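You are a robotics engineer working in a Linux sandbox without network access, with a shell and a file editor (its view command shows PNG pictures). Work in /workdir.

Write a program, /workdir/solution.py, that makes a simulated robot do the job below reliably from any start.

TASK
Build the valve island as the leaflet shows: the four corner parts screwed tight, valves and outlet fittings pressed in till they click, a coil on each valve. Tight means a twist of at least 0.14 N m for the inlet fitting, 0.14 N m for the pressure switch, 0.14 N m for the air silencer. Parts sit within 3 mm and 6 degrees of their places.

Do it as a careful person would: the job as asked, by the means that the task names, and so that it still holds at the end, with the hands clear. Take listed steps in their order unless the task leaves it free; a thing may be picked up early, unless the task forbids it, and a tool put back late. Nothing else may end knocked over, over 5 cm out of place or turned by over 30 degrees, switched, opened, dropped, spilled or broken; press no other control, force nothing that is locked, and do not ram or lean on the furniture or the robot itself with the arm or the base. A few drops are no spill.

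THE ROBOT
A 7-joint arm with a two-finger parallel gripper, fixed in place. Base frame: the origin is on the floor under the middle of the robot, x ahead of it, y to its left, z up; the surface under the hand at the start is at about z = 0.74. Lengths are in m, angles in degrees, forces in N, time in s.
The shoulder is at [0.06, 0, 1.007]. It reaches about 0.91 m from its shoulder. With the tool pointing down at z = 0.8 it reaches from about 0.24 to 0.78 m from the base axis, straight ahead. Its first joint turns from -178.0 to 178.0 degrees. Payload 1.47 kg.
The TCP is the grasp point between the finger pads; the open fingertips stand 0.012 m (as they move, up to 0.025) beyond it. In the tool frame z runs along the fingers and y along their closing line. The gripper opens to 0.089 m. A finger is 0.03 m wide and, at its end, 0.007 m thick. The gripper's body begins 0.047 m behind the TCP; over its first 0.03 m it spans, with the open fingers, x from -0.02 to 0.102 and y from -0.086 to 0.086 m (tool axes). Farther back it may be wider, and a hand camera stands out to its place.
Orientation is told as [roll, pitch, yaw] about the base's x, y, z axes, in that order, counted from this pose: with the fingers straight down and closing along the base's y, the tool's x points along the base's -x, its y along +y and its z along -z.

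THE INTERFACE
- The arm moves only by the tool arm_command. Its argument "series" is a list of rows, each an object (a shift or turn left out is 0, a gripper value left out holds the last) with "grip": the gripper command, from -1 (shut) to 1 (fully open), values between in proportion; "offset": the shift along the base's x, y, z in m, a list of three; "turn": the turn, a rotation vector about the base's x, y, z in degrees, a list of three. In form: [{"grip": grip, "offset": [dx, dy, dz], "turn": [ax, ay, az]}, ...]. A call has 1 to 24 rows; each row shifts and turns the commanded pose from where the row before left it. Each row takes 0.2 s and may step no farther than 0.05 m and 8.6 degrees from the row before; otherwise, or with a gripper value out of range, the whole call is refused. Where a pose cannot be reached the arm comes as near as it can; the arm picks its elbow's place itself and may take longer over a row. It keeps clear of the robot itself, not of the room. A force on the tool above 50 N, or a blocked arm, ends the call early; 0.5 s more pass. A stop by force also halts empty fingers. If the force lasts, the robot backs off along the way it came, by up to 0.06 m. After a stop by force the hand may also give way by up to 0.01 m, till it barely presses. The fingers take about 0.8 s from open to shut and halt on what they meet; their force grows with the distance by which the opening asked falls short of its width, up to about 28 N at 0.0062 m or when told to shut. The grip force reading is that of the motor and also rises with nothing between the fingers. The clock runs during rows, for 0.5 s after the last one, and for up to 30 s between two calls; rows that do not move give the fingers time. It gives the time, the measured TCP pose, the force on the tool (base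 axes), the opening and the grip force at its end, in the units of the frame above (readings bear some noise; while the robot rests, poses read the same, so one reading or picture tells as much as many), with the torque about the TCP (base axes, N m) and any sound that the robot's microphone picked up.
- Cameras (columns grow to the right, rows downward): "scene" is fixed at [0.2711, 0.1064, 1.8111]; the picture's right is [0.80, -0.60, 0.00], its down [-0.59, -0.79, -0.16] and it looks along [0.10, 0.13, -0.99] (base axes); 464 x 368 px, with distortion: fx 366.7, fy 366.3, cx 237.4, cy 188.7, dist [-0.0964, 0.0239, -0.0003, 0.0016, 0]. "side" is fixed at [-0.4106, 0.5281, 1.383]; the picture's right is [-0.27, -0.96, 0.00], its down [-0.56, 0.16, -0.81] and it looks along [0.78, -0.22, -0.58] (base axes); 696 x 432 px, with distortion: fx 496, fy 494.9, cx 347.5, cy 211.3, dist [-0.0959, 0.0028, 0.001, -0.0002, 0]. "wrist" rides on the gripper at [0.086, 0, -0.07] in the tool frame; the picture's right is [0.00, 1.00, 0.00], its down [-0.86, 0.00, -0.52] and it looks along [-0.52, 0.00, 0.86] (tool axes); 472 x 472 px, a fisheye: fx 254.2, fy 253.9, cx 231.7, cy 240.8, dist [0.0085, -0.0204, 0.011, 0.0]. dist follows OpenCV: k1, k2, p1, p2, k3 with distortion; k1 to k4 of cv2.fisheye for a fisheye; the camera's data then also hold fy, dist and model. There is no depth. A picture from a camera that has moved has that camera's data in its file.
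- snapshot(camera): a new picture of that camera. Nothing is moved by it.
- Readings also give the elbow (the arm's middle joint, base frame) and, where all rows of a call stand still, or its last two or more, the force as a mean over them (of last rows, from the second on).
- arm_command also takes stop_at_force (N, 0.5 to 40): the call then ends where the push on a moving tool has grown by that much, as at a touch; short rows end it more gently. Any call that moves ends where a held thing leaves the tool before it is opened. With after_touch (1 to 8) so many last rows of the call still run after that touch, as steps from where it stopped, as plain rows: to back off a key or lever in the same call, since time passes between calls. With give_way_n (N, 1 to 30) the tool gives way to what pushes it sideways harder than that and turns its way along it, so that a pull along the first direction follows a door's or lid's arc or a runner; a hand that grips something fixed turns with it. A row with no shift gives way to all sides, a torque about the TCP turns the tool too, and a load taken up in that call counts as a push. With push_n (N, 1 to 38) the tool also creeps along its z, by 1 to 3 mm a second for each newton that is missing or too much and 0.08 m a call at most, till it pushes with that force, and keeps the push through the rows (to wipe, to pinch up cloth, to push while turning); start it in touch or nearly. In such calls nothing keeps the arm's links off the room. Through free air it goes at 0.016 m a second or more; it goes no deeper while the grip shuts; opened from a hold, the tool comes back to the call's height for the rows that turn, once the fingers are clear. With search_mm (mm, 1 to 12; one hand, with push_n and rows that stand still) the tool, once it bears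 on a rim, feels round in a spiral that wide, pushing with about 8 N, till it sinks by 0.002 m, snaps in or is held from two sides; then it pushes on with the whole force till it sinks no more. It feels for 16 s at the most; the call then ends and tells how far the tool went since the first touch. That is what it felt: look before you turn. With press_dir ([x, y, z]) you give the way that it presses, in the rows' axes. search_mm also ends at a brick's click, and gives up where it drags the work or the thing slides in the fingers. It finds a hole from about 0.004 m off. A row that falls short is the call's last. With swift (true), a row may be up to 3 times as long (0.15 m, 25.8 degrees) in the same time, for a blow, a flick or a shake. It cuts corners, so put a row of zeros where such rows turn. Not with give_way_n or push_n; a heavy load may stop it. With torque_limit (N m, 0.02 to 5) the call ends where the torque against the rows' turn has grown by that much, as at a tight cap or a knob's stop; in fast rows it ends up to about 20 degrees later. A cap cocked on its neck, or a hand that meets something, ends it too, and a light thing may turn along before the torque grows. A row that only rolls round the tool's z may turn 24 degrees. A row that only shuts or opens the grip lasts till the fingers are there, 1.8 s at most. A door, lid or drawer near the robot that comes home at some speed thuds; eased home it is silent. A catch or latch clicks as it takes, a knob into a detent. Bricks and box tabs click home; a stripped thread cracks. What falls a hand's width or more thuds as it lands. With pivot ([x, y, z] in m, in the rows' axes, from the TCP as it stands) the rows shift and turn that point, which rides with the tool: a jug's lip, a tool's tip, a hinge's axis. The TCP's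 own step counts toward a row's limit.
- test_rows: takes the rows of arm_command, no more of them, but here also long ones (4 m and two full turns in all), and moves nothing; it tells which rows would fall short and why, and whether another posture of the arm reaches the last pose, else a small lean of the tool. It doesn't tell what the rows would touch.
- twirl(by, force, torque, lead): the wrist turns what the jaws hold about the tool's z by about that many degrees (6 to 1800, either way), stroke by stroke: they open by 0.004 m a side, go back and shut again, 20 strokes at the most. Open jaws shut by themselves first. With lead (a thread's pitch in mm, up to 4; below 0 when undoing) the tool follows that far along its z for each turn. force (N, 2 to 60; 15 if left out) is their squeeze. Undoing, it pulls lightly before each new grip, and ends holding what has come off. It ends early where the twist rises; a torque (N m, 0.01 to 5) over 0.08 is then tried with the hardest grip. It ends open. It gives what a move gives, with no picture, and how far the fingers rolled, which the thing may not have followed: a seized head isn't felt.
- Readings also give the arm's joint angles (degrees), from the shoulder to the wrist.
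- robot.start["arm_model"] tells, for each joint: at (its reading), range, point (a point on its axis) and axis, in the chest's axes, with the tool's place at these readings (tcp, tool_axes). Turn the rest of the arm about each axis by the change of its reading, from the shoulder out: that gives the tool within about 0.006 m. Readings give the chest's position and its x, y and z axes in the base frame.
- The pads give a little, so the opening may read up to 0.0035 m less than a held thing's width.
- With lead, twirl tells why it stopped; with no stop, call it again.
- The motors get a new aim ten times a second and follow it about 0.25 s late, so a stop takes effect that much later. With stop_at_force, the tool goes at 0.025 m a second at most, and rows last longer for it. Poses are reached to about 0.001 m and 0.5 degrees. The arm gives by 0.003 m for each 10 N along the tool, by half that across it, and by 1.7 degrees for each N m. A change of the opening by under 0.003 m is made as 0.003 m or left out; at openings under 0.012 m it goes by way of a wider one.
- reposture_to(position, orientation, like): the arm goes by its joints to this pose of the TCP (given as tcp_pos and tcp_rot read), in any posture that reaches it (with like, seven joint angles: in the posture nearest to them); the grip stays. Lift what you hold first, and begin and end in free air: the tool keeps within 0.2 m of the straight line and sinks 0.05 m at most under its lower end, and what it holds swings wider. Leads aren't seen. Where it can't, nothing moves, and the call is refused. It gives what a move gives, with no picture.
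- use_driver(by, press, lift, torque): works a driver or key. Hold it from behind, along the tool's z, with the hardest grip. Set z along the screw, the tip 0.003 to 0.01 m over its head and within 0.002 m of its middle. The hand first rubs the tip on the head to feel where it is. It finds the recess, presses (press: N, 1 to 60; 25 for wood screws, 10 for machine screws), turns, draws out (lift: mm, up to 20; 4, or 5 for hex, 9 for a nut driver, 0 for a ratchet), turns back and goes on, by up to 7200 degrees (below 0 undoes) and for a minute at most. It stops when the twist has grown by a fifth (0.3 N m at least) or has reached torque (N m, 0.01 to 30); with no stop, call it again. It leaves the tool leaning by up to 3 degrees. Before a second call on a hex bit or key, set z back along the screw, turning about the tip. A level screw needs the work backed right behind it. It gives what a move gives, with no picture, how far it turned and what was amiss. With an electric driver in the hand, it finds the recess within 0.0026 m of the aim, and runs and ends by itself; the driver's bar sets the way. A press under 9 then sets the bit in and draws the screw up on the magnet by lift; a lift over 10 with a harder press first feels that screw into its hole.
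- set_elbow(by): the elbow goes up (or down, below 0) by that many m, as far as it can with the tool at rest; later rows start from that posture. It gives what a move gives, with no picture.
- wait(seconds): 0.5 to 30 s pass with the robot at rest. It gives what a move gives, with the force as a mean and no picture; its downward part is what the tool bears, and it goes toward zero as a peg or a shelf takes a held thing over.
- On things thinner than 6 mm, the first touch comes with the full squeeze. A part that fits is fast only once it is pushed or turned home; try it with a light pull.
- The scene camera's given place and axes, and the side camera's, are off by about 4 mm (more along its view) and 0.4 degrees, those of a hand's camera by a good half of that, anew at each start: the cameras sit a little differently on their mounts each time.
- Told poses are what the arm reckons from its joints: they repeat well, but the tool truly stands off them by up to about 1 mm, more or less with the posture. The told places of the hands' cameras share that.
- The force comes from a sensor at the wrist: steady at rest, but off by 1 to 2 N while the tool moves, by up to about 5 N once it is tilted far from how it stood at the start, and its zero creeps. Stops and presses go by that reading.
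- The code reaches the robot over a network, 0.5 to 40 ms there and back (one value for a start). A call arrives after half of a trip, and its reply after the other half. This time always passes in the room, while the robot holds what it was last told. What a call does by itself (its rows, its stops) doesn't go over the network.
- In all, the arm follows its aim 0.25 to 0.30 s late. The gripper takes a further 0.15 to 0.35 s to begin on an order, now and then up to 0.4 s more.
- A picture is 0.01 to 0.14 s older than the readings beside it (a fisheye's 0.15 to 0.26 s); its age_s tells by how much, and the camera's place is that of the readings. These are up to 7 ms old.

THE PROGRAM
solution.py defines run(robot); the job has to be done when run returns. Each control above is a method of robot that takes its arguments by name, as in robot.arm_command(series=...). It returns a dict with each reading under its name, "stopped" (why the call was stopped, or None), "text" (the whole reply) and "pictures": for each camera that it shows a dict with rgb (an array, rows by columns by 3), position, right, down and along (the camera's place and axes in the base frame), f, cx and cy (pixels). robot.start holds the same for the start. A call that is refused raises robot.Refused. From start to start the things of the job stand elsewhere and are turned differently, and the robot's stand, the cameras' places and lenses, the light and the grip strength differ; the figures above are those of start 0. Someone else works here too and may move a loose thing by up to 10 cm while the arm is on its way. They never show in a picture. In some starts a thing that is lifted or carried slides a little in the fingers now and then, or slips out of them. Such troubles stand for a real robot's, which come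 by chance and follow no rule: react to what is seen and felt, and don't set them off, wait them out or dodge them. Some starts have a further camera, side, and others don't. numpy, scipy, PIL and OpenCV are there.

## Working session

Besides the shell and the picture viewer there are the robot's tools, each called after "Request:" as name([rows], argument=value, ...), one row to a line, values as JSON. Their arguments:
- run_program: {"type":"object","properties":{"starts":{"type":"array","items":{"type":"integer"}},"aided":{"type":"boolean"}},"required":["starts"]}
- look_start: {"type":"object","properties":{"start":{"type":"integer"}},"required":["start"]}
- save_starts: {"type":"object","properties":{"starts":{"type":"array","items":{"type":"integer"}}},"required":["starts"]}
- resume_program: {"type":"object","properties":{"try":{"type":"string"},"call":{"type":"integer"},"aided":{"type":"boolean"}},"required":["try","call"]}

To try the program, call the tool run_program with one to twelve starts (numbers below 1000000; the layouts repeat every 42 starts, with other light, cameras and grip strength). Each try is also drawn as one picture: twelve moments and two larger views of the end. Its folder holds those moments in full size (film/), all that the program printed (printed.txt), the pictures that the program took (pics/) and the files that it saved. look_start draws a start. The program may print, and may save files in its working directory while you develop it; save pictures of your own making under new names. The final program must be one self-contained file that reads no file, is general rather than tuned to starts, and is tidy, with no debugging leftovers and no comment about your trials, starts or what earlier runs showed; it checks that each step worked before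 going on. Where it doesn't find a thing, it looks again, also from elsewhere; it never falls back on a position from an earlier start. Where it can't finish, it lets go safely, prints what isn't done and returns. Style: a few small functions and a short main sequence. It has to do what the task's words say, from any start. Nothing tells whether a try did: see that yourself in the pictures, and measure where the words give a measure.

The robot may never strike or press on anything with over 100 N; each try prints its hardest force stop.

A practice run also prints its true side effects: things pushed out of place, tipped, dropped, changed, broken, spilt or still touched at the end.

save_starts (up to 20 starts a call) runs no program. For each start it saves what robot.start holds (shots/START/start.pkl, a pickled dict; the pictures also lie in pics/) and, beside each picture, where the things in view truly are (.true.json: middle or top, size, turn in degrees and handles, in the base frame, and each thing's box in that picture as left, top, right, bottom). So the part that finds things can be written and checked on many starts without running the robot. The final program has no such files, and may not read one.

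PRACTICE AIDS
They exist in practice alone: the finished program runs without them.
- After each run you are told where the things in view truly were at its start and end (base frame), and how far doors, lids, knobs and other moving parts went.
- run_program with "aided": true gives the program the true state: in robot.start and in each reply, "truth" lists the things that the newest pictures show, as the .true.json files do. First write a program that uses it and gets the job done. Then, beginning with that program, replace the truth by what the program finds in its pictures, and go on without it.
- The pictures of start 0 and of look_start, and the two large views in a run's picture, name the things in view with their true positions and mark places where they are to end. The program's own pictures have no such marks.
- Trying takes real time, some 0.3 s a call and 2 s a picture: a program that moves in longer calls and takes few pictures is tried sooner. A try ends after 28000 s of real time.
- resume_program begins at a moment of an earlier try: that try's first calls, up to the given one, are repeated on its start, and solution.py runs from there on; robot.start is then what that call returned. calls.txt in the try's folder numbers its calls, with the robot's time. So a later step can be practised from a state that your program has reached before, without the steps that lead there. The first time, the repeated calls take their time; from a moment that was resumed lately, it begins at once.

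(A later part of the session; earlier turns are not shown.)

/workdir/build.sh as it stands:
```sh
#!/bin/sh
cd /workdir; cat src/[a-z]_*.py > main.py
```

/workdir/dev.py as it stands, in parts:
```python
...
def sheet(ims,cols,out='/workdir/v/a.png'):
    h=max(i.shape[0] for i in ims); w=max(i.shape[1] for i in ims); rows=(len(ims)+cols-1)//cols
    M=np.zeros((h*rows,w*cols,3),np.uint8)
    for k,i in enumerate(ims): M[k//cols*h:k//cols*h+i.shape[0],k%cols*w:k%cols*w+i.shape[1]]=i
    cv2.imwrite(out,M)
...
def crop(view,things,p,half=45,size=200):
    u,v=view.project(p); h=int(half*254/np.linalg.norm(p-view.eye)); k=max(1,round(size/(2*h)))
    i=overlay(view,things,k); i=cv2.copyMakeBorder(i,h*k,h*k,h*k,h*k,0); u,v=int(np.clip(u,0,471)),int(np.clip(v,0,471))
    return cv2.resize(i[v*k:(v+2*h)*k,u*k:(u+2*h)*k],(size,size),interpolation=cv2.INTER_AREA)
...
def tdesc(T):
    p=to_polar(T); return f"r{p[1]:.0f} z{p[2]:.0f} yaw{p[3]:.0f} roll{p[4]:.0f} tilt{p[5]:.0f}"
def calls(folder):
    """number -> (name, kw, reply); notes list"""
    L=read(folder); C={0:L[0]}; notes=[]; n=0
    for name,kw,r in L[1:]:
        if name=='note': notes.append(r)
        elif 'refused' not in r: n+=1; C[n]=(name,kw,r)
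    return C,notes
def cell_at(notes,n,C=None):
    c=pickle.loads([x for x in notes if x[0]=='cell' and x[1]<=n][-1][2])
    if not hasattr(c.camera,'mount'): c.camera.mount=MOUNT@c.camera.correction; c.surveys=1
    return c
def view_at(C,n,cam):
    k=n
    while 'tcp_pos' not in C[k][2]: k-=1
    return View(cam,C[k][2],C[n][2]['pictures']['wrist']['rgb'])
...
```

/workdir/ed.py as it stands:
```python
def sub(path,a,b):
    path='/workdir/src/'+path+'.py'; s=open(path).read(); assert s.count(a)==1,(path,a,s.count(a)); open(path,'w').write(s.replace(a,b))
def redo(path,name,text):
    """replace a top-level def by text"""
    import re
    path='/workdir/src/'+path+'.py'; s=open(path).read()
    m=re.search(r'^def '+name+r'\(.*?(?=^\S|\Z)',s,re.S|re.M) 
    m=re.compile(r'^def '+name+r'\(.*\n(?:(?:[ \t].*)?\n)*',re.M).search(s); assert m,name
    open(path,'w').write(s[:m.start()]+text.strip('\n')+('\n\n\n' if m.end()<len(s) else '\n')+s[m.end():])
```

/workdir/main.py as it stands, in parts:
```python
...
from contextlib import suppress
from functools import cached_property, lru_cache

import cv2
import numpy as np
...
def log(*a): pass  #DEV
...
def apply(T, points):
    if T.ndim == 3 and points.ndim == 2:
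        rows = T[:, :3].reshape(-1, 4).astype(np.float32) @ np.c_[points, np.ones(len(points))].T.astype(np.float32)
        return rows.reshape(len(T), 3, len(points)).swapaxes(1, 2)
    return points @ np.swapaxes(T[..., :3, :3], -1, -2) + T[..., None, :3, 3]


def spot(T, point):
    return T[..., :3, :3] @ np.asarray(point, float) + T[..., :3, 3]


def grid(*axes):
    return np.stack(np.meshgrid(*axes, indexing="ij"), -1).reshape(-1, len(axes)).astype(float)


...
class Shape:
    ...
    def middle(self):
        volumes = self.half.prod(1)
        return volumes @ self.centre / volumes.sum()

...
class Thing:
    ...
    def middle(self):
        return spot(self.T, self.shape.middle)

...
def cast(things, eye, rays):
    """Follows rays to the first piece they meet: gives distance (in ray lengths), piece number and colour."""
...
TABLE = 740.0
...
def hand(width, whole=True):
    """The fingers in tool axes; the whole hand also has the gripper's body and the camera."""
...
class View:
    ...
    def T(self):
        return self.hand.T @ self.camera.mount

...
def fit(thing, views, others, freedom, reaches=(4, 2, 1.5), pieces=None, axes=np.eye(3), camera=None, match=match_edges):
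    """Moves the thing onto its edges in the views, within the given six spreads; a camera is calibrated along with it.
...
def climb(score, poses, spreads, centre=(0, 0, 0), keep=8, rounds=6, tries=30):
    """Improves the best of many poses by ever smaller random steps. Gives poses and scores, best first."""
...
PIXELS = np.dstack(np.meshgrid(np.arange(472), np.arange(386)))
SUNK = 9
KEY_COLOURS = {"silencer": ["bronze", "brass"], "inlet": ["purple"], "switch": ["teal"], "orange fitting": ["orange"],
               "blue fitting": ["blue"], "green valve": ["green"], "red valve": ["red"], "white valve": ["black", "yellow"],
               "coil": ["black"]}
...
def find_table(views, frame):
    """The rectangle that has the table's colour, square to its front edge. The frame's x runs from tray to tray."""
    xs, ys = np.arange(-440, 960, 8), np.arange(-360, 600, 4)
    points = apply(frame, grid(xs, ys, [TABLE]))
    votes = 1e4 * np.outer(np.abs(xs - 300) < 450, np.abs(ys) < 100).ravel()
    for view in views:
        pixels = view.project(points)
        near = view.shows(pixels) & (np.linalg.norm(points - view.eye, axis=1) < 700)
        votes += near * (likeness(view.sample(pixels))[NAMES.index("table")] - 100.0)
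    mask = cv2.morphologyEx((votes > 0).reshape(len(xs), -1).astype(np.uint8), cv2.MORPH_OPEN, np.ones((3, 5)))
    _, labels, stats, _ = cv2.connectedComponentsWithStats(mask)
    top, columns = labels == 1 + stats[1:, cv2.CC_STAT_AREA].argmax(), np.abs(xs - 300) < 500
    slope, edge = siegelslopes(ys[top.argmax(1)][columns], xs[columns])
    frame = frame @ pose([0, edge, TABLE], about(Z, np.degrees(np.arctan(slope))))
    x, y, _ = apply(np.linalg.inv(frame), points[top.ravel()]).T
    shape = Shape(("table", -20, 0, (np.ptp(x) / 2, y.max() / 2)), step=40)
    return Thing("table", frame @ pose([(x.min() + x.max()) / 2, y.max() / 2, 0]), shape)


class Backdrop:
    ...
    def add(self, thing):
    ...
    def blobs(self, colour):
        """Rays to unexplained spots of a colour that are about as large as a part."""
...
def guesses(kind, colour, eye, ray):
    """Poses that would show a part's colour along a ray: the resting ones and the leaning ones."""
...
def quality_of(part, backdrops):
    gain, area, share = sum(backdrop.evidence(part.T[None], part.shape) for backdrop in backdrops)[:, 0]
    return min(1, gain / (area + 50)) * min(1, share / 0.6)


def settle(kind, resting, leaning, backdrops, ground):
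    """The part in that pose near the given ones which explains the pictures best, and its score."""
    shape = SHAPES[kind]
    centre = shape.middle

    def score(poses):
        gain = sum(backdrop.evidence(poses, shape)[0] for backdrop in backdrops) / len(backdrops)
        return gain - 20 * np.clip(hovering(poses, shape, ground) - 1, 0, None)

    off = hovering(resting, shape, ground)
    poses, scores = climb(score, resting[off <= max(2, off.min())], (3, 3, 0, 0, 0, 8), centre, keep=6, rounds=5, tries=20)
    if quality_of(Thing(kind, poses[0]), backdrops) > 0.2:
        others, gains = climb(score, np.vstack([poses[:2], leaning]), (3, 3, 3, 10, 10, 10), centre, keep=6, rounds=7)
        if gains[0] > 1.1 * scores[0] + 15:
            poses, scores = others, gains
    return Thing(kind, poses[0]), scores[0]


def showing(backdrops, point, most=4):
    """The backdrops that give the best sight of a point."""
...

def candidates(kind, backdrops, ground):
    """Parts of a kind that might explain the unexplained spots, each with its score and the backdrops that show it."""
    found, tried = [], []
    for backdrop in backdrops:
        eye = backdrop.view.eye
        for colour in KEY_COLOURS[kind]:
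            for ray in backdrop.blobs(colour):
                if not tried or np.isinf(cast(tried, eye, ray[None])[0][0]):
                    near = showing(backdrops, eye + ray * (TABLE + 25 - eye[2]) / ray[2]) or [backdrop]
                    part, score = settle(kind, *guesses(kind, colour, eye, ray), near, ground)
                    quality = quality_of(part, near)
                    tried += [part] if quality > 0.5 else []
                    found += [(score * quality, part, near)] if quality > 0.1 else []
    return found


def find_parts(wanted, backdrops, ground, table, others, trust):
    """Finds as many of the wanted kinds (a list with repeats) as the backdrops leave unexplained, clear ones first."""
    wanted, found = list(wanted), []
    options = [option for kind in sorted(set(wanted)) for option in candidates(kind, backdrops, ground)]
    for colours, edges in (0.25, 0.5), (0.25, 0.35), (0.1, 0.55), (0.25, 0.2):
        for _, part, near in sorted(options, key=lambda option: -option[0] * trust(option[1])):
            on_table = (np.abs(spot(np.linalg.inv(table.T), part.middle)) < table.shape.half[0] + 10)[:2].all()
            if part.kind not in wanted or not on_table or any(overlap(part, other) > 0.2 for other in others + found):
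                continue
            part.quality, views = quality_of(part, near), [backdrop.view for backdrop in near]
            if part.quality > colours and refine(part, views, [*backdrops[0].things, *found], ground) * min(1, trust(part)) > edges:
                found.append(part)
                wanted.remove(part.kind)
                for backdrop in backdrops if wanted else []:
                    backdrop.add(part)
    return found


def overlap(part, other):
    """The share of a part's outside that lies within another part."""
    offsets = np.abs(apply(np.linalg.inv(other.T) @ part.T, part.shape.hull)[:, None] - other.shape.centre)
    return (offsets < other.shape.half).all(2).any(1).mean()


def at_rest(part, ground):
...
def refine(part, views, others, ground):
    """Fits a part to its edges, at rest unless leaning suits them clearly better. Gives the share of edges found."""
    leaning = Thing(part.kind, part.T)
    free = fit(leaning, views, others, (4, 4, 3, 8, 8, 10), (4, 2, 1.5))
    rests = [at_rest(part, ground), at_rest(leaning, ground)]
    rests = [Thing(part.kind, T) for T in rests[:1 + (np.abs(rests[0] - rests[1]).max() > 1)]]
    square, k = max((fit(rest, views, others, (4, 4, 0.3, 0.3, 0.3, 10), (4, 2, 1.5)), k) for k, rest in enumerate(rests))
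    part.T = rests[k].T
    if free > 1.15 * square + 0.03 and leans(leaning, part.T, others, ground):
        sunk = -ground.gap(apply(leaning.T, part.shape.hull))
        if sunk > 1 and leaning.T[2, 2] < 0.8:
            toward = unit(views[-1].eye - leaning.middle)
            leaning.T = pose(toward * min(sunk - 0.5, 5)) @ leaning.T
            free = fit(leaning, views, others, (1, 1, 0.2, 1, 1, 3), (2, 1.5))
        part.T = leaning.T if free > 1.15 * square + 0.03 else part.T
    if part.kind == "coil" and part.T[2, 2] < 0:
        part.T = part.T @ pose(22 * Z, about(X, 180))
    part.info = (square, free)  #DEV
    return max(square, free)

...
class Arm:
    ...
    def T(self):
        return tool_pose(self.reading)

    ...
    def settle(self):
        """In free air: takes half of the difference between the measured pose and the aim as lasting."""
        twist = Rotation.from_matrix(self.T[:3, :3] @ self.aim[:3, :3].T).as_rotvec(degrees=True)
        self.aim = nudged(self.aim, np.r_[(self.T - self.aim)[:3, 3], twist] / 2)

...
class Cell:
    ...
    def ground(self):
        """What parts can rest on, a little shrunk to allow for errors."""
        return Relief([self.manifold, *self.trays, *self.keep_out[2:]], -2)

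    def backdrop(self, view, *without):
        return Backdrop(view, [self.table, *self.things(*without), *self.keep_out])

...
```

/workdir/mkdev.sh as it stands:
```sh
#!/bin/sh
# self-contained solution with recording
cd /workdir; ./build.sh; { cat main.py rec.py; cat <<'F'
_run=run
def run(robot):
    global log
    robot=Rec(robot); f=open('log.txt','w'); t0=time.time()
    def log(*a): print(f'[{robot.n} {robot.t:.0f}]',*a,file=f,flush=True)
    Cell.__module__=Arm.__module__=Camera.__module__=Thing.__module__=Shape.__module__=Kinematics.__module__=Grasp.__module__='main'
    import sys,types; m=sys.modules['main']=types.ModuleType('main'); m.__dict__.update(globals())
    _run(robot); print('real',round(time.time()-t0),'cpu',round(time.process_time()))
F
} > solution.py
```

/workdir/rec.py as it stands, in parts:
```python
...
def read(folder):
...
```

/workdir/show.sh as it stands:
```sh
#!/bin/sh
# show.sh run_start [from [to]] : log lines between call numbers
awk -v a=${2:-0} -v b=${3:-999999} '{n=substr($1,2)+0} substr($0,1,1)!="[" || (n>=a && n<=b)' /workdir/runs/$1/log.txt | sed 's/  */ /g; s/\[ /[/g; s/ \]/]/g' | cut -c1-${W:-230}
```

```bash
cd /workdir && cat src/f_plan.py; W=200 ./show.sh 024_start29 520 620 | head -50
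```

```text
# ---------------------------------------------------------------- planning grasps

# By family: the stretch of a part that takes the pads, and how far down it the fingertips reach for mounting.
GRIP_ZONE = {"fitting": (15, 30), "coil": (0, 22), "silencer": (19, 48), "switch": (21, 51), "inlet": (10, 38), "valve": (14, 42)}
TIP_LEVEL = {"fitting": 15, "coil": 6, "silencer": 24, "switch": 28, "inlet": 28, "valve": 26}

# T is the tool's pose in the part's frame; a square grasp meets two faces flat, so the part keeps its pose in the jaws.
Grasp = namedtuple("Grasp", "cost T width opening square")


def backed_off(T, distance):
    """Tool poses moved away from the table, square to the closing line."""
    line = T[..., :3, 1]
    return pose(unit(Z - line * line[..., 2:]) * distance) @ T


def reachable(cell, poses, relief):
    """The arm's strain at tool poses and on the way to them; infinite where it cannot go."""
    _, strain, wrist = cell.arm.kinematics.solve(np.vstack([poses, backed_off(poses, 50)]))
    return np.where(relief.gap(wrist) > 0, strain, np.inf).reshape(2, -1).max(0)


def faces(part, line, square):
    """The points of a part (in its frame) that jaws closing along a line would meet, on either side."""
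    low, high = GRIP_ZONE[part.family] if square or part.family == "valve" else (0, 99)
    hull = part.shape.hull[(part.shape.hull[:, 2] >= low) & (part.shape.hull[:, 2] <= high)]
    along = hull @ line
    return hull[along < along.min() + 1.2], hull[along > along.max() - 1.2]


def closing_lines(cell, part):
    """Lines in the part's frame along which the jaws may close, each with whether that makes a square grasp."""
    up = part.T[2, :3]
    if part.family == "valve":
        square = sorted((line for line in (X, Y) if abs(line @ up) < 0.75), key=lambda line: abs(line @ up))
    elif abs(up[2]) > 0.96:
        return [(line, True) for line in about(Z, np.arange(0, 180, 15)) @ X]
    else:
        square = about(Z, [0, -14, 14]) @ unit(np.cross(up, Z))
    walls = [slab.T[:3, k] @ part.T[:3, :3] for slab in (cell.manifold, *cell.trays) for k in (0, 1) if slab.is_near([part.middle], 230)]
    level = [*walls, *about(up, np.arange(0, 180, 15)) @ unit(square[0] - up * (square[0] @ up))]
    return [(line, True) for line in square] + [(line, False) for line in level if np.abs(square @ line[:, None]).max() < 0.98]


def grasps_along(part, line, square, play, relief):
    """Grasps that close along one line, open by play on either side and stay clear of the relief."""
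    sides, tight = faces(part, line, square), 0.4 * (play < 5)
    middle, width = (sides[0].mean(0) + sides[1].mean(0)) / 2, (sides[1] @ line).max() - (sides[0] @ line).min()
    opening, tip = 2 * (np.abs((part.shape.hull - middle) @ line).max() + play), fingertip(round(width))
    if opening > OPEN:
        return []
    y = part.T[:3, :3] @ line
    z = unit(y * y[2] - Z)
    flip, tilt, slide = grid([0, 180], np.arange(-60, 61, 5 if square else 20), np.arange(-21, 22, 3 if square else 1.5)).T
    R = np.c_[np.cross(y, z), y, z] @ about(Z, flip) @ about(Y, tilt)
    T = pose(spot(part.T, middle) - R[:, :, 0] * slide[:, None] - R[:, :, 2] * (tip - 12), R)
    swept = np.vstack([hand(round(opening)).hull, hand(round(width), False).hull[::3]])
    T = backed_off(T, np.maximum(0, 1.5 - relief.gap(apply(T, swept)))[:, None] / -z[2])
    held = np.linalg.inv(T) @ part.T
    contacts = [apply(held, side) for side in sides]
    hold = np.min([np.clip(np.minimum(15 - np.abs(c[..., 0]), tip - c[..., 2]) / 3, 0, 1).mean(1) for c in contacts], 0)
    good = np.flatnonzero((hold > 0.2) & (apply(held, part.shape.hull)[..., 2].min(1) > tip - 56))
    for back in (0, 15, 35) if abs(y[2]) > 0.1 else ():
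        good = good[relief.gap(apply(backed_off(T[good], back), swept)) > 1]
    cost = tight + 2 * (0.7 - hold).clip(0) + np.abs(slide) / 80 + np.abs(tilt) / 150 + abs(y[2]) + 0.5 * (not square)
    return [Grasp(cost[k], np.linalg.inv(held[k]), width, opening, square) for k in good]


def grasps(cell, part, only_square=False):
    """Ways to take a part from above as it lies, best first; the tightest only if there are no others."""
    lines = [(line, square) for line, square in closing_lines(cell, part) if square or not only_square]
    for margins in ([(6, 3), (3, 1)], [(2, 0)])[:2 - only_square]:
        margins = [(play, cell.relief(grow, part)) for play, grow in margins]
        found = feasible(cell, part, [grasp for line in lines for margin in margins for grasp in grasps_along(part, *line, *margin)])
        if found:
            break
    return found


def feasible(cell, part, found):
    """The grasps that the arm can reach, best first; those like one that has failed come late."""
    if not found:
        return []
    tools, marks = part.T @ np.array([grasp.T for grasp in found]), np.array([[0, 0, 25], [0, 30, 0], [30, 0, 0]])
    costs = reachable(cell, tools, cell.relief(3))
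    for T in cell.failed:
        costs += 1.5 * (np.linalg.norm(apply(tools, marks) - apply(T, marks), axis=2).max(1) < 10)
    return sorted((g._replace(cost=g.cost + c) for g, c in zip(found, costs) if c < np.inf), key=lambda grasp: grasp.cost)


def mounting_grasps(cell, part):
    """Grasps along an upright part's axis, best first."""
    lines = [X] if part.family == "valve" else about(Z, np.arange(0, 180, 15)) @ X
    width = np.ptp(part.shape.hull[part.shape.hull[:, 2] > TIP_LEVEL[part.family], 0])
    found = []
    for play, relief, extra in ((6, cell.relief(3, part), 0), (3, cell.relief(1, part), 0.4)):
        for y in np.vstack([lines, np.negative(lines)]):
            T = pose(Z * (TIP_LEVEL[part.family] + fingertip(round(width))), np.c_[np.cross(y, -Z), y, -Z])
            lift = max(0, 2 - relief.gap(apply(part.T @ T, hand(round(width + 2 * play)).hull)))
            if lift < 6:
                found.append(Grasp(extra + lift / 10, pose(lift * Z) @ T, width, width + 2 * play, True))
    return feasible(cell, part, found)


def free_spots(cell, part):
    """Places on the trays, between their rows of holes, where a part can be set down; best first, with their costs."""
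    spots = np.vstack([apply(tray.T, grid([-60, 0, 60], np.arange(-100, 101, 40), [0])) for tray in cell.trays])
    others = np.array([other.middle for other in cell.parts if other is not part] + [cell.manifold.middle])
    room = np.linalg.norm((spots[:, None] - others)[..., :2], axis=2).min(1)
    radius = np.linalg.norm((spots - AXIS)[:, :2], axis=1)
    cost = (np.abs(radius - 480) - 60).clip(0) / 150 + (80 - room).clip(0) / 40 + np.linalg.norm(spots - part.middle, axis=1) / 800
    best = [k for k in np.argsort(cost) if room[k] > 40][:8]
    return spots[best], cost[best]


def set_down_poses(cell, part, grasp, attitude, height):
    """Poses in which the part, so grasped, can be let go at a height in an attitude (a rotation, free to yaw); best first."""
    spots, costs = free_spots(cell, part)
    k, yaw = grid(np.arange(len(spots)), np.arange(0, 360, 20)).T
    R = about(Z, yaw) @ attitude
    poses = pose(spots[k.astype(int)] - R @ part.shape.middle * [1, 1, 0] + Z * (height - (part.shape.hull @ attitude[2]).min()), R)
    relief, tools = cell.relief(3, part), poses @ grasp.T
    clear = np.flatnonzero(relief.gap(apply(tools, hand(round(grasp.opening)).hull[::2])) > 1)
    cost = costs[k.astype(int)][clear] + (reachable(cell, tools[clear], relief) if len(clear) else 0)
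    return [(c, T) for c, T in sorted(zip(cost, poses[clear]), key=lambda pair: pair[0]) if c < np.inf]


def best_move(cell, part, options, attitude_for, most=12, height=0):
    """The cheapest of the grasps that lets the part be set down in the attitude that goes with it, and where.

    The part may be let go up to the given height over the tray."""
    ranked, moves = [], []
    for grasp in options:
        attitude = attitude_for(grasp)
        room = (apply(grasp.T, hand(round(grasp.opening)).hull) @ attitude[2]).min() - (part.shape.hull @ attitude[2]).min()
        lean = np.degrees(np.arccos(np.clip(-attitude[2] @ grasp.T[:3, 2], -1, 1)))
        if room + height > 1.2 and lean < 73:
            ranked.append((grasp.cost + max(0, 4 - room) / 8 + max(0, lean - 55) / 40, grasp, attitude, max(0, 1.2 - room)))
    for cost, grasp, *release in sorted(ranked, key=lambda entry: entry[0])[:most]:
        places = set_down_poses(cell, part, grasp, *release)
        moves += [(cost + places[0][0], grasp, [T for _, T in places])] if places else []
    return min(moves, key=lambda move: move[0], default=(np.inf, None, []))[1:]


def plan_standing_up(cell, part, options):
    """A grasp and the poses that stand the part upright on a tray, best first; the grasp is None if there is none."""
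    upward = np.array([Z, -Z]) if part.family == "coil" else [Z]
    return best_move(cell, part, [g for g in options if g.square], lambda g: swing(min(upward, key=lambda up: up @ g.T[:3, 2]), Z))


def plan_laying_down(cell, part, options):
    """A grasp and the poses that lay the part on a tray, or else just move it there."""
    def toppled(grasp):
        across = np.cross(grasp.T[:3, 1], Z)
        return swing(-unit(across) * np.sign(across @ grasp.T[:3, 2] + 1e-6), Z)

    rest = at_rest(part, cell.ground())[:3, :3]
    move = best_move(cell, part, options if part.T[2, 2] < -0.8 else [], toppled, height=10)
    return move if move[0] else best_move(cell, part, options, lambda _: rest, most=4)


def easiest_first(cell, part, places, next_grasp, easy):
    """The places, led by one from which the part's next grasp is easy; each turn of the part is tried once."""
    start, ground, costs = part.T, cell.ground(), {}
    for k, T in enumerate(places):
        if min(costs.values(), default=np.inf) > easy and not any(np.allclose(T[:3, :3], places[j][:3, :3]) for j in costs):
            part.T = at_rest(Thing(part.kind, T), ground)
            grasp = next_grasp()
            costs[k] = grasp.cost if grasp else np.inf
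    part.T = start
    return places and [places[min(costs, key=costs.get)], *places]


def direct_grasp(cell, part, seat):
    """A grasp with which the part can go straight to its seat, or None."""
    for grasp in mounting_grasps(cell, part) if seat is not None and part.T[2, 2] > 0.995 else []:
        if seat_poses(cell, part, grasp, seat):
            return grasp
        if part.family != "valve":
            raise Trouble(f"the hand has no room at the place of the {part.kind}")
    return None


def plan_move(cell, part, seat=None):
    """A grasp, and poses in which to set the part down unless it can go straight to its seat; no grasp if stuck."""
    grasp = direct_grasp(cell, part, seat)
    if grasp:
        return grasp, []
    options = grasps(cell, part)
    grasp, places = plan_standing_up(cell, part, options)
    if grasp:
        return grasp, easiest_first(cell, part, places, lambda: direct_grasp(cell, part, seat), 0.3)
    grasp, places = plan_laying_down(cell, part, options)
    return grasp, easiest_first(cell, part, places, lambda: plan_standing_up(cell, part, grasps(cell, part, True))[0], 1.1)


def seat_poses(cell, part, grasp, seat):
    """Poses of the part in its seat (in the manifold's frame) that leave room for the hand, best first."""
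    yaws = np.arange(0, 360, 15) if part.family != "valve" else np.zeros(1)
    poses, relief = seat @ pose(R=about(Z, yaws)), cell.relief(1, part)
    tools = cell.manifold.T @ poses @ grasp.T
    strain = reachable(cell, tools, relief)
    for play, extra in ((2.5, np.inf), (4.5, 0.5), (6.5, 0.3)):
        strain += np.where(relief.gap(apply(tools, hand(round(grasp.width + 2 * play)).hull)) > 2, 0, extra)
    lens = spot(np.linalg.inv(cell.manifold.T) @ tools, cell.camera.mount[:3, 3])
    cost = strain + np.linalg.norm(lens[:, :2], axis=1) / 400
    return [poses[k] for k in np.argsort(cost) if cost[k] < np.inf]
[521 1297] grip 54.0 for 54.0 short 0 F [0.58 0.87 0.55]
[521 1297] held off [0.07 -0.47 -0.48]
[526 1308] in hand 0.49 0.65 first [-0. -0. -1.1] slid [-0. 0. -0.3] -1.8
[528 1312] set down [-0.1 -0.4 -0.1] F [0.7 0.3 0.9]
[531 1317] plan green valve [161. 559. 782.] up 1.0 cost 0.0 True 34 [80. 568. 807. 190. -0. -0.] -> []
[535 1323] merits [1.38 1.4] [np.float64(0.75), np.float64(0.75)]
[535 1323] seen green valve [161.6 557.9 756.] up 1.0 moved 0.9
[539 1331] grip 22.0 for 22.0 short 0 F [0.77 0.45 0.8]
[539 1331] held off [0.18 -0.54 -0.09]
[541 1333] TROUBLE the part slipped out of the jaws
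[544 1336] in hand 0.42 0.24 first [0. 0.3 0.6] slid [0. -0. 9.5] 0.8
[545 1337] set down [0.4 -0. 21.3] F [0.6 0.5 0.6]
[551 1347] options [(1.31, [455.0, 340.0]), (0.98, [454.0, 338.0]), (0.3, [389.0, 395.0])]
[575 1382] survey 9 of 10 red valve [466, 541, 751] -0.00 q0.78 e0.74; blue fitting [631, -6, 747] -0.00 q0.61 e0.79
[575 1382] MOUNT ('green valve', 21, 0, -9)
[575 1382] TROUBLE no green valve was found
[578 1407] options [(1.4, [456.0, 340.0]), (0.48, [424.0, 367.0]), (0.28, [389.0, 397.0])]
[602 1440] survey 10 of 10 red valve [465, 542, 751] -0.00 q0.80 e0.61; blue fitting [632, -5, 747] -0.00 q0.67 e0.80
[602 1440] MOUNT ('green valve', 21, 0, -9)
[602 1440] plan green valve [162. 552. 782.] up 1.0 cost 0.0 True 34 [80. 561. 807. 192. -0. -0.] -> []
[606 1462] merits [1.42 1.43] [np.float64(0.8), np.float64(0.8)]
[606 1462] seen green valve [162.4 551.3 756.] up 1.0 moved 1.0
[610 1470] grip 22.0 for 22.0 short 0 F [0.94 0.33 0.55]
[610 1470] held off [0.2 -0.33 0.55]
[614 1476] manifold 0.92 [-0.03 -0.03 -0.19] yaw 0.0
[617 1480] manifold 0.93 [0.28 0.19 0.4] yaw 0.02
[617 1480] in hand 0.49 0.47 first [-0.1 0.3 0.5] slid [-0.1 -0. 0.3] -0.5
[618 1482] over (0, 0) h 11.38 off [0.37 0.2] F [0.7 0.2 0.5] 
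[619 1486] pushed h 5.28 off [-0.19 0.18] F [-0.3 -0.1 -9.3] 
[620 1488] press 24 h -0.42 off [-0.04 -0.32] F [-0.7 -0.5 -19.3] : snap
```

```bash
cd /workdir && cat > t20.py <<'E'
from dev import *
C,N=calls('runs/024_start29'); n=575
c=cell_at(N,n); c.parts=[]
left=[x for x in N if x[0]=='cell' and x[1]==n][-1][3]
ns=[k for k in C if C[k][0]=='snapshot' and k<=n][-8:]
V=[view_at(C,k,c.camera) for k in ns]
bd=[c.backdrop(v) for v in V]
for s,p,near in candidates('green valve',bd,c.ground()):
    q=quality_of(p,near); m=p.middle.round(); u=p.T[2,2]; e=refine(p,[b.view for b in near],bd[0].things,c.ground())
    print(round(s),m,round(u,2),round(q,2),round(e,2),p.middle.round(),len(near))
new=find_parts([k for k,*_ in left],bd,c.ground(),c.table,[],lambda p:1)
print([(p.kind,p.middle.round().tolist(),round(p.quality,2),round(max(p.info),2)) for p in new])
P=np.array([162,552,782.])
sheet([crop(v,new,P,80,340) for v in V[:4]],4)
E
python3 t20.py
```

```text
419 [159. 541. 780.] 0.59 0.53 0.23 [161. 541. 783.] 4
[('red valve', [466.0, 541.0, 751.0], np.float64(0.78), 0.74), ('coil', [268.0, 588.0, 767.0], np.float64(0.62), 0.7), ('coil', [329.0, 530.0, 767.0], np.float64(0.59), 0.69), ('coil', [236.0, 626.0, 767.0], np.float64(0.56), 0.7), ('coil', [225.0, 477.0, 767.0], np.float64(0.49), 0.76), ('blue fitting', [607.0, 109.0, 763.0], np.float64(0.62), 0.74), ('blue fitting', [564.0, 152.0, 764.0], np.float64(0.61), 0.74), ('blue fitting', [691.0, 24.0, 763.0], np.float64(0.57), 0.67), ('blue fitting', [631.0, -6.0, 747.0], np.float64(0.61), 0.79)]
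```

View /workdir/v/a.png

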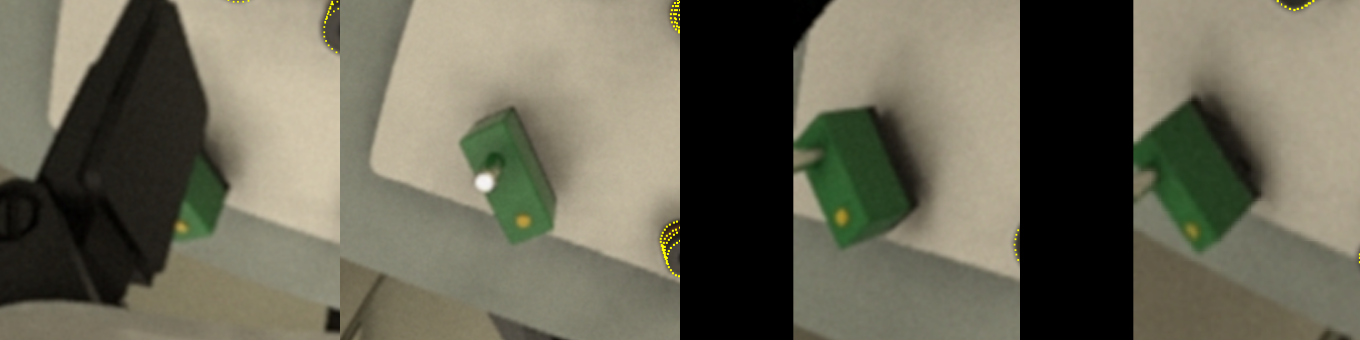

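```bash
cd /workdir && python3 - <<'E'
from ed import *
sub('c_find','''                    tried += [part] if quality > 0.5 else []
''','''                    if quality > 0.5 and fit(Thing(kind, part.T), [b.view for b in near], backdrop.things, TUMBLING) > 0.35:
                        tried.append(part)
''')
sub('c_find','free = fit(leaning, views, others, (4, 4, 3, 8, 8, 10), (4, 2, 1.5))','free = fit(leaning, views, others, TUMBLING)')
sub('c_find','SUNK = 9\n','SUNK = 9\nTUMBLING = (4, 4, 3, 8, 8, 10)\n')
E
./build.sh; python3 t20.py; cat > t6.py <<'E'
"""re-run all surveys of recorded runs"""
from dev import *
import re,sys
for f in sys.argv[1:]:
  C,N=calls(f'runs/{f}'); lines=open(f'runs/{f}/log.txt').read().split('\n')
  for i,n in enumerate([int(re.match(r'\[(\d+) ',l)[1]) for l in lines if ' survey ' in l]):
    note=[x for x in N if x[0]=='cell' and x[1]==n]
    if not note: continue
    c=pickle.loads(note[0][2]); old=c.parts; c.parts=[]; want=[k for k,*_ in note[0][3]]
    ns=[k for k in C if C[k][0]=='snapshot' and k<=n]
    c.table=find_table([view_at(C,k,c.camera) for k in (ns[-13:-8] if i else ns[-16:-11])],c.frame)
    t=time.process_time(); new=find_parts(want,[c.backdrop(view_at(C,k,c.camera)) for k in ns[-8:]],c.ground(),c.table,[],lambda p:1)
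    d=[(min([np.linalg.norm(p.middle-o.middle) for o in old if o.kind==p.kind] or [999]),p) for p in new]
    print(f,n,len(want),len(old),len(new),round(time.process_time()-t),'s',[(p.kind,round(x),p.middle.round().tolist(),round(p.T[2,2],2),round(p.quality,2),round(max(p.info),2)) for x,p in d if x>2.5 or max(p.info)<0.5],flush=True)
E
export OMP_NUM_THREADS=1 OPENBLAS_NUM_THREADS=1
(python3 t6.py $(cd runs; ls -d 024_start*/ | tr -d /) > v/s24.txt 2>&1 &) ; timeout 560 python3 t6.py $(cd runs; ls -d 023_start*/ | tr -d / | grep -v "start11\|start9") > v/s23.txt 2>&1; cat v/s23.txt v/s24.txt | sed 's/np.float64//g'
```

```text
419 [159. 541. 780.] 0.59 0.53 0.23 [161. 541. 783.] 4
1482 [162. 551. 782.] 1.0 0.85 0.59 [162. 552. 782.] 3
[('green valve', [162.0, 552.0, 782.0], np.float64(0.85), 0.59), ('red valve', [466.0, 541.0, 751.0], np.float64(0.78), 0.74), ('coil', [268.0, 588.0, 767.0], np.float64(0.62), 0.7), ('coil', [329.0, 530.0, 767.0], np.float64(0.59), 0.69), ('coil', [236.0, 626.0, 767.0], np.float64(0.56), 0.7), ('coil', [225.0, 477.0, 767.0], np.float64(0.49), 0.76), ('blue fitting', [607.0, 109.0, 763.0], np.float64(0.62), 0.74), ('blue fitting', [564.0, 152.0, 764.0], np.float64(0.61), 0.74), ('blue fitting', [691.0, 24.0, 763.0], np.float64(0.57), 0.67), ('blue fitting', [631.0, -6.0, 747.0], np.float64(0.61), 0.79)]
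Still running in the background as job /tmp/bash_jobs.1000/2b159d7780bb (pid 8043).
```

```bash
sleep 60; cd /workdir; cat v/s23.txt v/s24.txt | sed 's/np.float64//g' | cut -c1-260; pgrep -f t6.py
```

```text
023_start10 36 20 20 20 39 s []
023_start10 582 2 2 2 10 s []
023_start12 36 20 20 19 33 s [('silencer', 0, [724.0, 282.0, 752.0], (-0.0), (0.77), 0.42), ('blue fitting', 0, [523.0, 48.0, 750.0], (0.03), (0.55), 0.36)]
023_start12 656 1 1 1 9 s [('blue fitting', 4, [522.0, 48.0, 749.0], (-0.03), (0.52), 0.38)]
023_start14 36 20 20 20 33 s []
023_start14 427 8 8 8 16 s [('blue fitting', 9, [599.0, -43.0, 747.0], (-0.0), (0.46), 0.75)]
023_start14 533 5 5 5 14 s []
023_start16 36 20 20 20 37 s [('green valve', 16, [266.0, 347.0, 751.0], (0.0), (0.71), 0.66), ('blue fitting', 0, [658.0, -15.0, 763.0], (-0.0), (0.26), 0.41)]
023_start16 338 13 13 13 37 s []
023_start16 540 10 10 10 24 s []
023_start16 747 5 5 5 13 s []
023_start21 36 20 20 20 41 s []
023_start21 487 7 7 7 17 s []
023_start22 36 20 20 20 43 s []
023_start24 38 20 20 20 40 s []
023_start25 36 20 20 20 41 s []
023_start26 36 20 20 20 50 s []
024_start27 36 20 20 19 40 s [('silencer', 0, [725.0, 284.0, 752.0], (0.0), (0.77), 0.49)]
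024_start27 181 18 18 17 35 s [('red valve', 0, [223.0, 521.0, 773.0], (1.0), (0.71), 0.46)]
024_start27 282 17 17 17 29 s []
024_start27 445 12 12 12 30 s []
024_start27 599 7 7 7 18 s []
024_start28 38 20 20 20 31 s [('silencer', 0, [673.0, -323.0, 752.0], (0.0), (0.8), 0.41)]
024_start28 89 20 20 20 37 s []
024_start28 320 13 13 13 33 s []
024_start29 36 20 20 20 33 s [('silencer', 0, [832.0, 313.0, 752.0], (0.0), (0.83), 0.5)]
024_start29 117 19 19 19 35 s []
024_start29 299 14 14 14 32 s []
024_start29 472 10 10 10 21 s []
024_start29 575 10 9 10 21 s [('green valve', 999, [162.0, 552.0, 782.0], (1.0), (0.85), 0.59)]
024_start29 602 10 10 10 18 s []
024_start31 36 20 20 20 36 s [('white valve', 362, [150.0, 631.0, 773.0], (1.0), (0.67), 0.71)]
024_start31 310 11 11 11 45 s []
024_start31 478 7 7 7 20 s []
024_start32 36 20 20 20 52 s []
8054
```

```bash
cd /workdir; cat > t21.py <<'E'
from dev import *
import sys
ims=[]
for f,n,first in eval(sys.argv[1]):
    C,N=calls(f'runs/{f}')
    note=[x for x in N if x[0]=='cell' and x[1]==n]
    c=pickle.loads(note[0][2]); old=c.parts; c.parts=[]; want=[k for k,*_ in note[0][3]]
    ns=[k for k in C if C[k][0]=='snapshot' and k<=n]
    c.table=find_table([view_at(C,k,c.camera) for k in (ns[-16:-11] if first else ns[-13:-8])],c.frame)
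    V=[view_at(C,k,c.camera) for k in ns[-8:]]
    new=find_parts(want,[c.backdrop(v) for v in V],c.ground(),c.table,[],lambda p:1)
    for o in old:
        if min([np.linalg.norm(p.middle-o.middle) for p in new if o.kind==p.kind] or [999])>2.5:
            print(f,n,o.kind,o.middle.round(),o.T[2,2].round(2),round(o.quality,2),np.round(o.info,2),'table',spot(np.linalg.inv(c.table.T),o.middle).round(),c.table.shape.half[0])
            bd=[c.backdrop(v) for v in V]
            for s,p,near in candidates(o.kind,bd,c.ground()):
                if np.linalg.norm(p.middle-o.middle)<30:
                    q=quality_of(p,near); m=p.middle.round(); u=p.T[2,2]; e=refine(p,[b.view for b in near],bd[0].things,c.ground())
                    print('   ',round(s),m,round(u,2),round(q,2),round(e,2),p.middle.round(),len(near),[(x.kind,round(overlap(p,x),2)) for x in new if overlap(p,x)>0])
            ims+=[crop(b.view,new,o.middle,50,300) for b in (showing(bd,o.middle)*4)[:4]]
sheet(ims,4)
E
OMP_NUM_THREADS=1 python3 t21.py "[('023_start12',36,1),('024_start27',36,1),('023_start16',36,1),('023_start14',427,0)]"; cat v/s24.txt | sed 's/np.float64//g' | cut -c1-260 | tail -n +18
```

```text
023_start12 36 blue fitting [623.  21. 763.] 0.0 0.57 [0.37 0.4 ] table [ 459. -205.   23.] [616. 316.  10.]
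    92 [622.  20. 766.] 0.43 0.57 0.4 [623.  21. 763.] 4 []
024_start27 36 blue fitting [467.  29. 759.] -0.0 0.6 [0.48 0.44] table [ 393. -290.   19.] [619.07639779 344.86866822  10.        ]
    83 [467.  25. 747.] 0.0 0.6 0.48 [467.  29. 759.] 4 []
023_start16 36 green valve [269. 348. 766.] 1.0 0.32 [0.23 0.36] table [ -77. -209.   26.] [616. 300.  10.]
    528 [270. 349. 760.] 0.97 0.52 0.29 [269. 348. 766.] 4 [('green valve', np.float64(0.56))]
    1196 [266. 347. 751.] 0.0 0.71 0.66 [266. 347. 751.] 4 [('green valve', np.float64(0.61))]
023_start14 427 blue fitting [605. -37. 751.] -0.05 0.55 [0.22 0.43] table [ 437. -255.   11.] [617.74228334 311.34777167  10.        ]
    54 [599. -45. 747.] 0.0 0.46 0.75 [599. -43. 747.] 4 [('blue fitting', np.float64(0.88))]
    64 [604. -42. 747.] 0.0 0.55 0.43 [605. -37. 751.] 4 [('blue fitting', np.float64(0.12))]
024_start32 36 20 20 20 52 s []
024_start32 259 17 17 17 45 s []
024_start32 448 12 12 12 34 s []
024_start32 634 8 8 8 19 s []
024_start33 36 20 20 20 39 s []
024_start36 36 20 20 20 54 s [('blue fitting', 0, [552.0, 91.0, 763.0], (0.0), (0.28), 0.46)]
024_start38 38 20 20 20 47 s []
024_start38 635 2 2 2 10 s []
```

View /workdir/v/a.png

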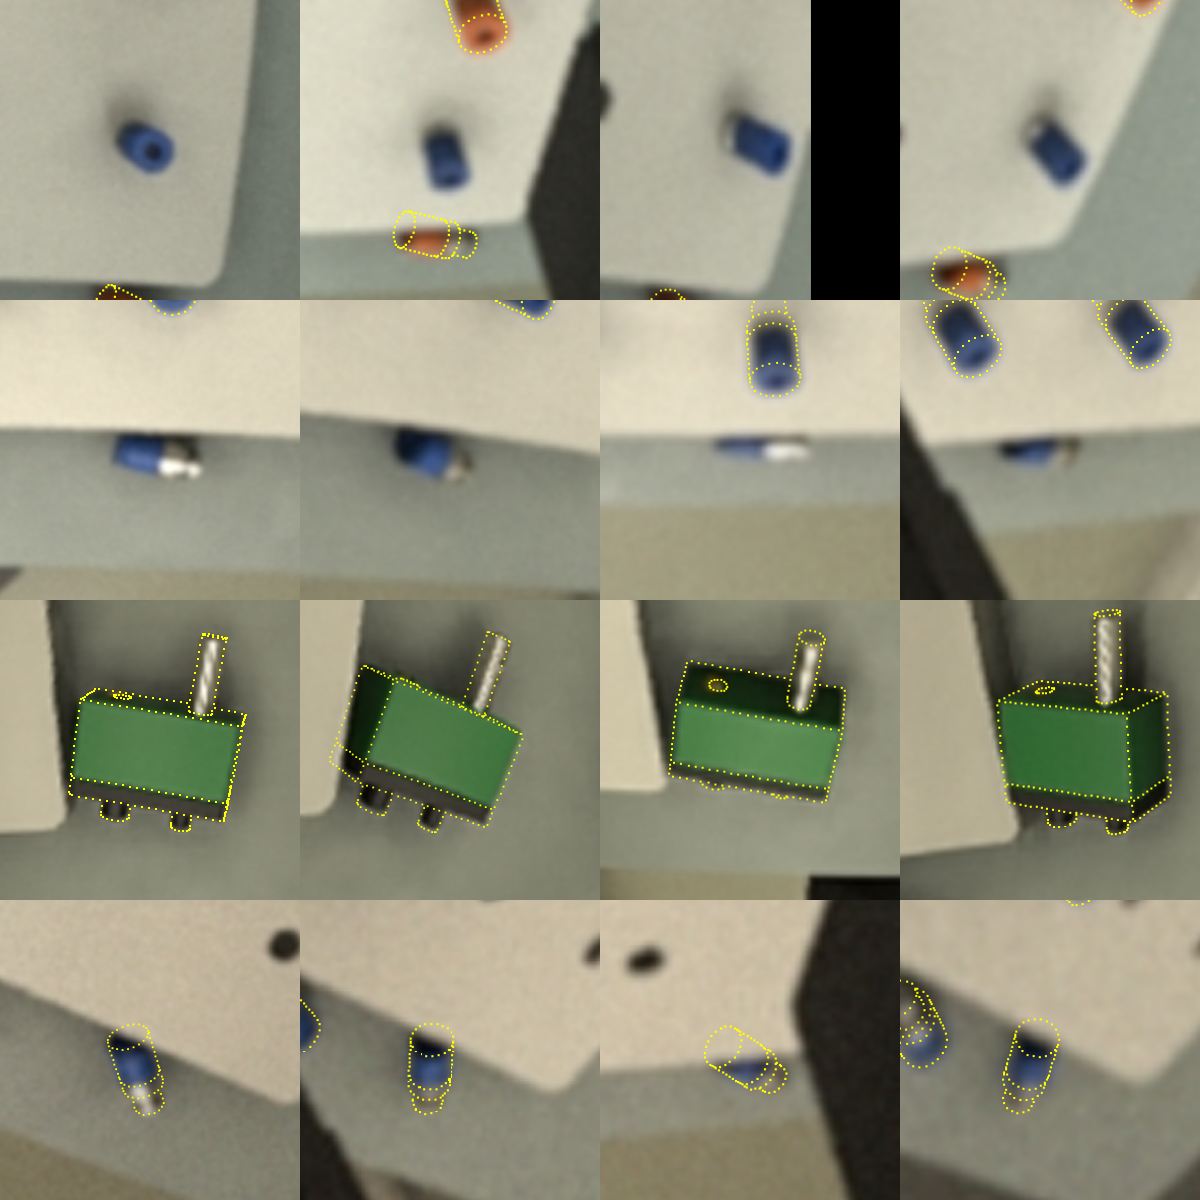

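```bash
cd /workdir; pkill -f t6.py; python3 - <<'E'
from ed import *
sub('c_find','''    """The part in that pose near the given ones which explains the pictures best, and its score."""''','''    """The resting pose near the given ones that explains the pictures best and, if better, a leaning one; with scores."""''')
sub('c_find','''    if quality_of(Thing(kind, poses[0]), backdrops) > 0.2:
        others, gains = climb(score, np.vstack([poses[:2], leaning]), (3, 3, 3, 10, 10, 10), centre, keep=6, rounds=7)
        if gains[0] > 1.1 * scores[0] + 15:
            poses, scores = others, gains
    return Thing(kind, poses[0]), scores[0]
''','''    found = [(Thing(kind, poses[0]), scores[0])]
    if quality_of(found[0][0], backdrops) > 0.2:
        others, gains = climb(score, np.vstack([poses[:2], leaning]), (3, 3, 3, 10, 10, 10), centre, keep=6, rounds=7)
        if gains[0] > 1.1 * scores[0] + 15:
            found.append((Thing(kind, others[0]), gains[0]))
    return found
''')
redo('c_find','candidates','''
def candidates(kind, backdrops, ground):
    """Parts of a kind that might explain the unexplained spots, each with its score and the backdrops that show it."""
    found, sure = [], []
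    for backdrop, colour in product(backdrops, KEY_COLOURS[kind]):
        eye = backdrop.view.eye
        for ray in backdrop.blobs(colour):
            if sure and np.isfinite(cast(sure, eye, ray[None])[0][0]):
                continue
            near = showing(backdrops, eye + ray * (TABLE + 25 - eye[2]) / ray[2]) or [backdrop]
            for part, score in settle(kind, *guesses(kind, colour, eye, ray), near, ground):
                quality = quality_of(part, near)
                if quality > 0.1:
                    found.append((score * quality, part, near))
                if quality > 0.5 and fit(Thing(kind, part.T), [b.view for b in near], backdrop.things, TUMBLING) > 0.45:
                    sure.append(part)
    return found
''')
redo('c_find','find_parts','''
def find_parts(wanted, backdrops, ground, table, others, trust):
    """Finds as many of the wanted kinds (a list with repeats) as the backdrops leave unexplained, clear ones first."""
    wanted, found, refined = list(wanted), [], {}
    options = [option for kind in sorted(set(wanted)) for option in candidates(kind, backdrops, ground)]
    options.sort(key=lambda option: -option[0] * trust(option[1]))
    for (least_colours, least_edges), (_, guess, near) in product([(0.25, 0.5), (0.25, 0.35), (0.1, 0.55), (0.25, 0.2)], options):
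        on_table = (np.abs(spot(np.linalg.inv(table.T), guess.middle)) < table.shape.half[0] + 10)[:2].all()
        if guess.kind not in wanted or not on_table or any(overlap(guess, other) > 0.2 for other in others + found):
            continue
        if not trust(guess) or quality_of(guess, near) < least_colours:
            continue
        if guess not in refined:
            part = Thing(guess.kind, guess.T)
            refined[guess] = part, refine(part, [backdrop.view for backdrop in near], [*backdrops[0].things, *found], ground)
        part, edges = refined[guess]
        if edges * min(1, trust(part)) > least_edges:
            part.quality = quality_of(guess, near)  #DEV
            found.append(part)
            wanted.remove(part.kind)
            for backdrop in backdrops if wanted else []:
                backdrop.add(part)
    return found
''')
sub('a_geo','from functools import cached_property, lru_cache\n','from functools import cached_property, lru_cache\nfrom itertools import product\n')
E
./build.sh; export OMP_NUM_THREADS=1 OPENBLAS_NUM_THREADS=1
sed -i 's/for i,n in enumerate(\(.*\)):$/for i,n in list(enumerate(\1))[:int(os.environ.get("K",99))]:/' t6.py
(K=2 python3 t6.py $(cd runs; ls -d 024_start*/ | tr -d /) > v/s24.txt 2>&1 &) ; K=2 python3 t6.py $(cd runs; ls -d 023_start*/ 021_start*/ | tr -d / | grep -v "3_start11\|3_start9") > v/s23.txt 2>&1; while pgrep -f "t6.py 024" >/dev/null; do sleep 5; done; cat v/s23.txt v/s24.txt | sed 's/np.float64//g'
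```

```text
Still running in the background as job /tmp/bash_jobs.1000/1690391c2ada (pid 8128).
```

```bash
cd /workdir; cat v/s23.txt v/s24.txt | sed 's/np.float64//g' | cut -c1-250
```

```text
021_start19 849 9 9 3 17 s [('coil', 1, [424.0, 399.0, 767.0], (1.0), (0.9), 0.45), ('coil', 1, [347.0, 345.0, 768.0], (1.0), (0.82), 0.47)]
021_start19 1116 9 9 3 20 s [('coil', 1, [423.0, 399.0, 767.0], (1.0), (0.92), 0.49), ('coil', 1, [347.0, 345.0, 767.0], (1.0), (0.83), 0.44)]
023_start10 36 20 20 20 57 s []
023_start10 582 2 2 2 13 s []
023_start12 36 20 20 20 53 s [('blue fitting', 6, [622.0, 27.0, 763.0], (1.0), (0.57), 0.71), ('blue fitting', 9, [518.0, 42.0, 747.0], (-0.0), (0.49), 0.73), ('silencer', 1, [724.0, 282.0, 752.0], (0.0), (0.82), 0.45)]
023_start12 656 1 1 1 12 s [('blue fitting', 3, [519.0, 42.0, 747.0], (-0.0), (0.44), 0.73)]
023_start14 36 20 20 20 47 s []
023_start14 427 8 8 8 17 s [('blue fitting', 9, [599.0, -43.0, 747.0], (-0.0), (0.46), 0.75)]
023_start16 36 20 20 20 54 s [('green valve', 16, [266.0, 347.0, 751.0], (0.0), (0.71), 0.66), ('blue fitting', 6, [657.0, -9.0, 764.0], (1.0), (0.69), 0.79)]
023_start16 338 13 13 13 46 s []
023_start21 36 20 20 20 55 s []
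023_start21 487 7 7 7 24 s []
023_start22 36 20 20 20 63 s []
023_start24 38 20 20 20 52 s []
023_start25 36 20 20 20 54 s [('green valve', 0, [143.0, 708.0, 774.0], (1.0), (0.82), 0.5)]
023_start26 36 20 20 20 46 s []
023_start30 38 20 20 20 43 s []
023_start30 252 15 15 15 45 s []
024_start27 36 20 20 20 55 s [('blue fitting', 13, [466.0, 27.0, 747.0], (-0.0), (0.56), 0.61), ('silencer', 0, [725.0, 284.0, 752.0], (0.0), (0.84), 0.49)]
024_start27 181 18 18 18 53 s [('red valve', 0, [222.0, 521.0, 773.0], (1.0), (0.74), 0.47), ('blue fitting', 0, [466.0, 31.0, 759.0], (-0.0), (0.52), 0.47)]
024_start28 38 20 20 20 49 s [('silencer', 1, [673.0, -323.0, 752.0], (-0.0), (0.8), 0.46)]
024_start28 89 20 20 20 51 s []
024_start29 36 20 20 20 38 s [('silencer', 0, [832.0, 313.0, 752.0], (0.0), (0.82), 0.47)]
024_start29 117 19 19 19 48 s []
024_start31 36 20 20 20 41 s [('white valve', 362, [150.0, 631.0, 773.0], (1.0), (0.67), 0.71)]
024_start31 310 11 11 11 45 s []
024_start32 36 20 20 20 55 s []
024_start32 259 17 17 17 49 s []
024_start33 36 20 20 20 49 s []
024_start36 36 20 20 20 59 s [('blue fitting', 0, [552.0, 91.0, 763.0], (0.0), (0.59), 0.49)]
024_start38 38 20 20 20 40 s []
024_start38 635 2 2 2 9 s []
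024_start39 38 20 20 20 37 s []
024_start39 336 11 11 11 34 s []
024_start40 36 20 20 20 51 s []
024_start41 40 20 20 20 46 s [('green valve', 0, [501.0, 345.0, 773.0], (1.0), (0.8), 0.47)]
024_start41 121 18 18 18 47 s [('red valve', 0, [506.0, 224.0, 774.0], (1.0), (0.77), 0.49)]
024_start51 36 20 20 20 58 s []
024_start51 560 10 10 10 26 s []
```

```bash
cd /workdir; cat > t22.py <<'E'
from dev import *
C,N=calls('runs/021_start19'); n=849
c=cell_at(N,n); ns=[k for k in C if C[k][0]=='snapshot' and k<=n]
print(ns[-16:]); 
for k in ns[-14:]: print(k,tdesc(view_at(C,k,c.camera).hand.T))
t=find_table([view_at(C,k,c.camera) for k in ns[-13:-8]],c.frame)
for t in (t,c.table): print(apply(np.linalg.inv(c.frame)@t.T, grid([-1,1],[-1,1],[0])*t.shape.half[0])[:,:2].round().astype(int).tolist())
E
python3 t22.py; grep -n "survey" runs/021_start19/log.txt | cut -c1-300
```

```text
[782, 784, 789, 792, 799, 801, 806, 809, 816, 818, 823, 826, 833, 835, 840, 843]
789 r504 z787 yaw83 roll0 tilt-30
792 r504 z808 yaw83 roll0 tilt-30
799 r524 z864 yaw73 roll0 tilt-0
801 r505 z831 yaw83 roll0 tilt-30
806 r504 z787 yaw82 roll0 tilt-30
809 r503 z808 yaw82 roll0 tilt-30
816 r523 z864 yaw73 roll-0 tilt-0
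818 r504 z832 yaw83 roll-0 tilt-30
823 r504 z786 yaw83 roll0 tilt-31
826 r504 z807 yaw83 roll0 tilt-31
833 r524 z864 yaw73 roll-0 tilt0
835 r504 z831 yaw83 roll0 tilt-30
840 r504 z787 yaw83 roll0 tilt-30
843 r503 z809 yaw83 roll0 tilt-30
[[-376, -96], [-376, 96], [744, -96], [744, 96]]
[[855, -203], [-372, -188], [864, 506], [-363, 521]]
179:[849 1849] survey 9 of 9 coil [387, 268, 751] 0.00 q0.64 e0.77; blue fitting [296, -179, 747] -0.00 q0.59 e0.73
282:[1116 2301] survey 9 of 9 coil [387, 268, 752] 0.00 q0.68 e0.81; blue fitting [294, -180, 747] -0.00 q0.65 e0.87
384:[1380 2754] survey 9 of 9 coil [387, 267, 751] 0.00 q0.68 e0.86; blue fitting [295, -180, 747] -0.00 q0.61 e0.70
486:[1645 3197] survey 9 of 9 coil [387, 267, 751] 0.00 q0.65 e0.83; blue fitting [296, -179, 747] -0.00 q0.62 e0.75
```

```bash
cd /workdir; python3 - <<'E'
from ed import *
sub('c_find','np.abs(ys) < 100)','np.abs(ys) < 135)')
E
rm -f resume.json; ./mkdev.sh; python3 -c "
import ast;ast.parse(open('solution.py').read())"; python3 -m pyflakes main.py 2>/dev/null | head
```

```text
(no output)
```

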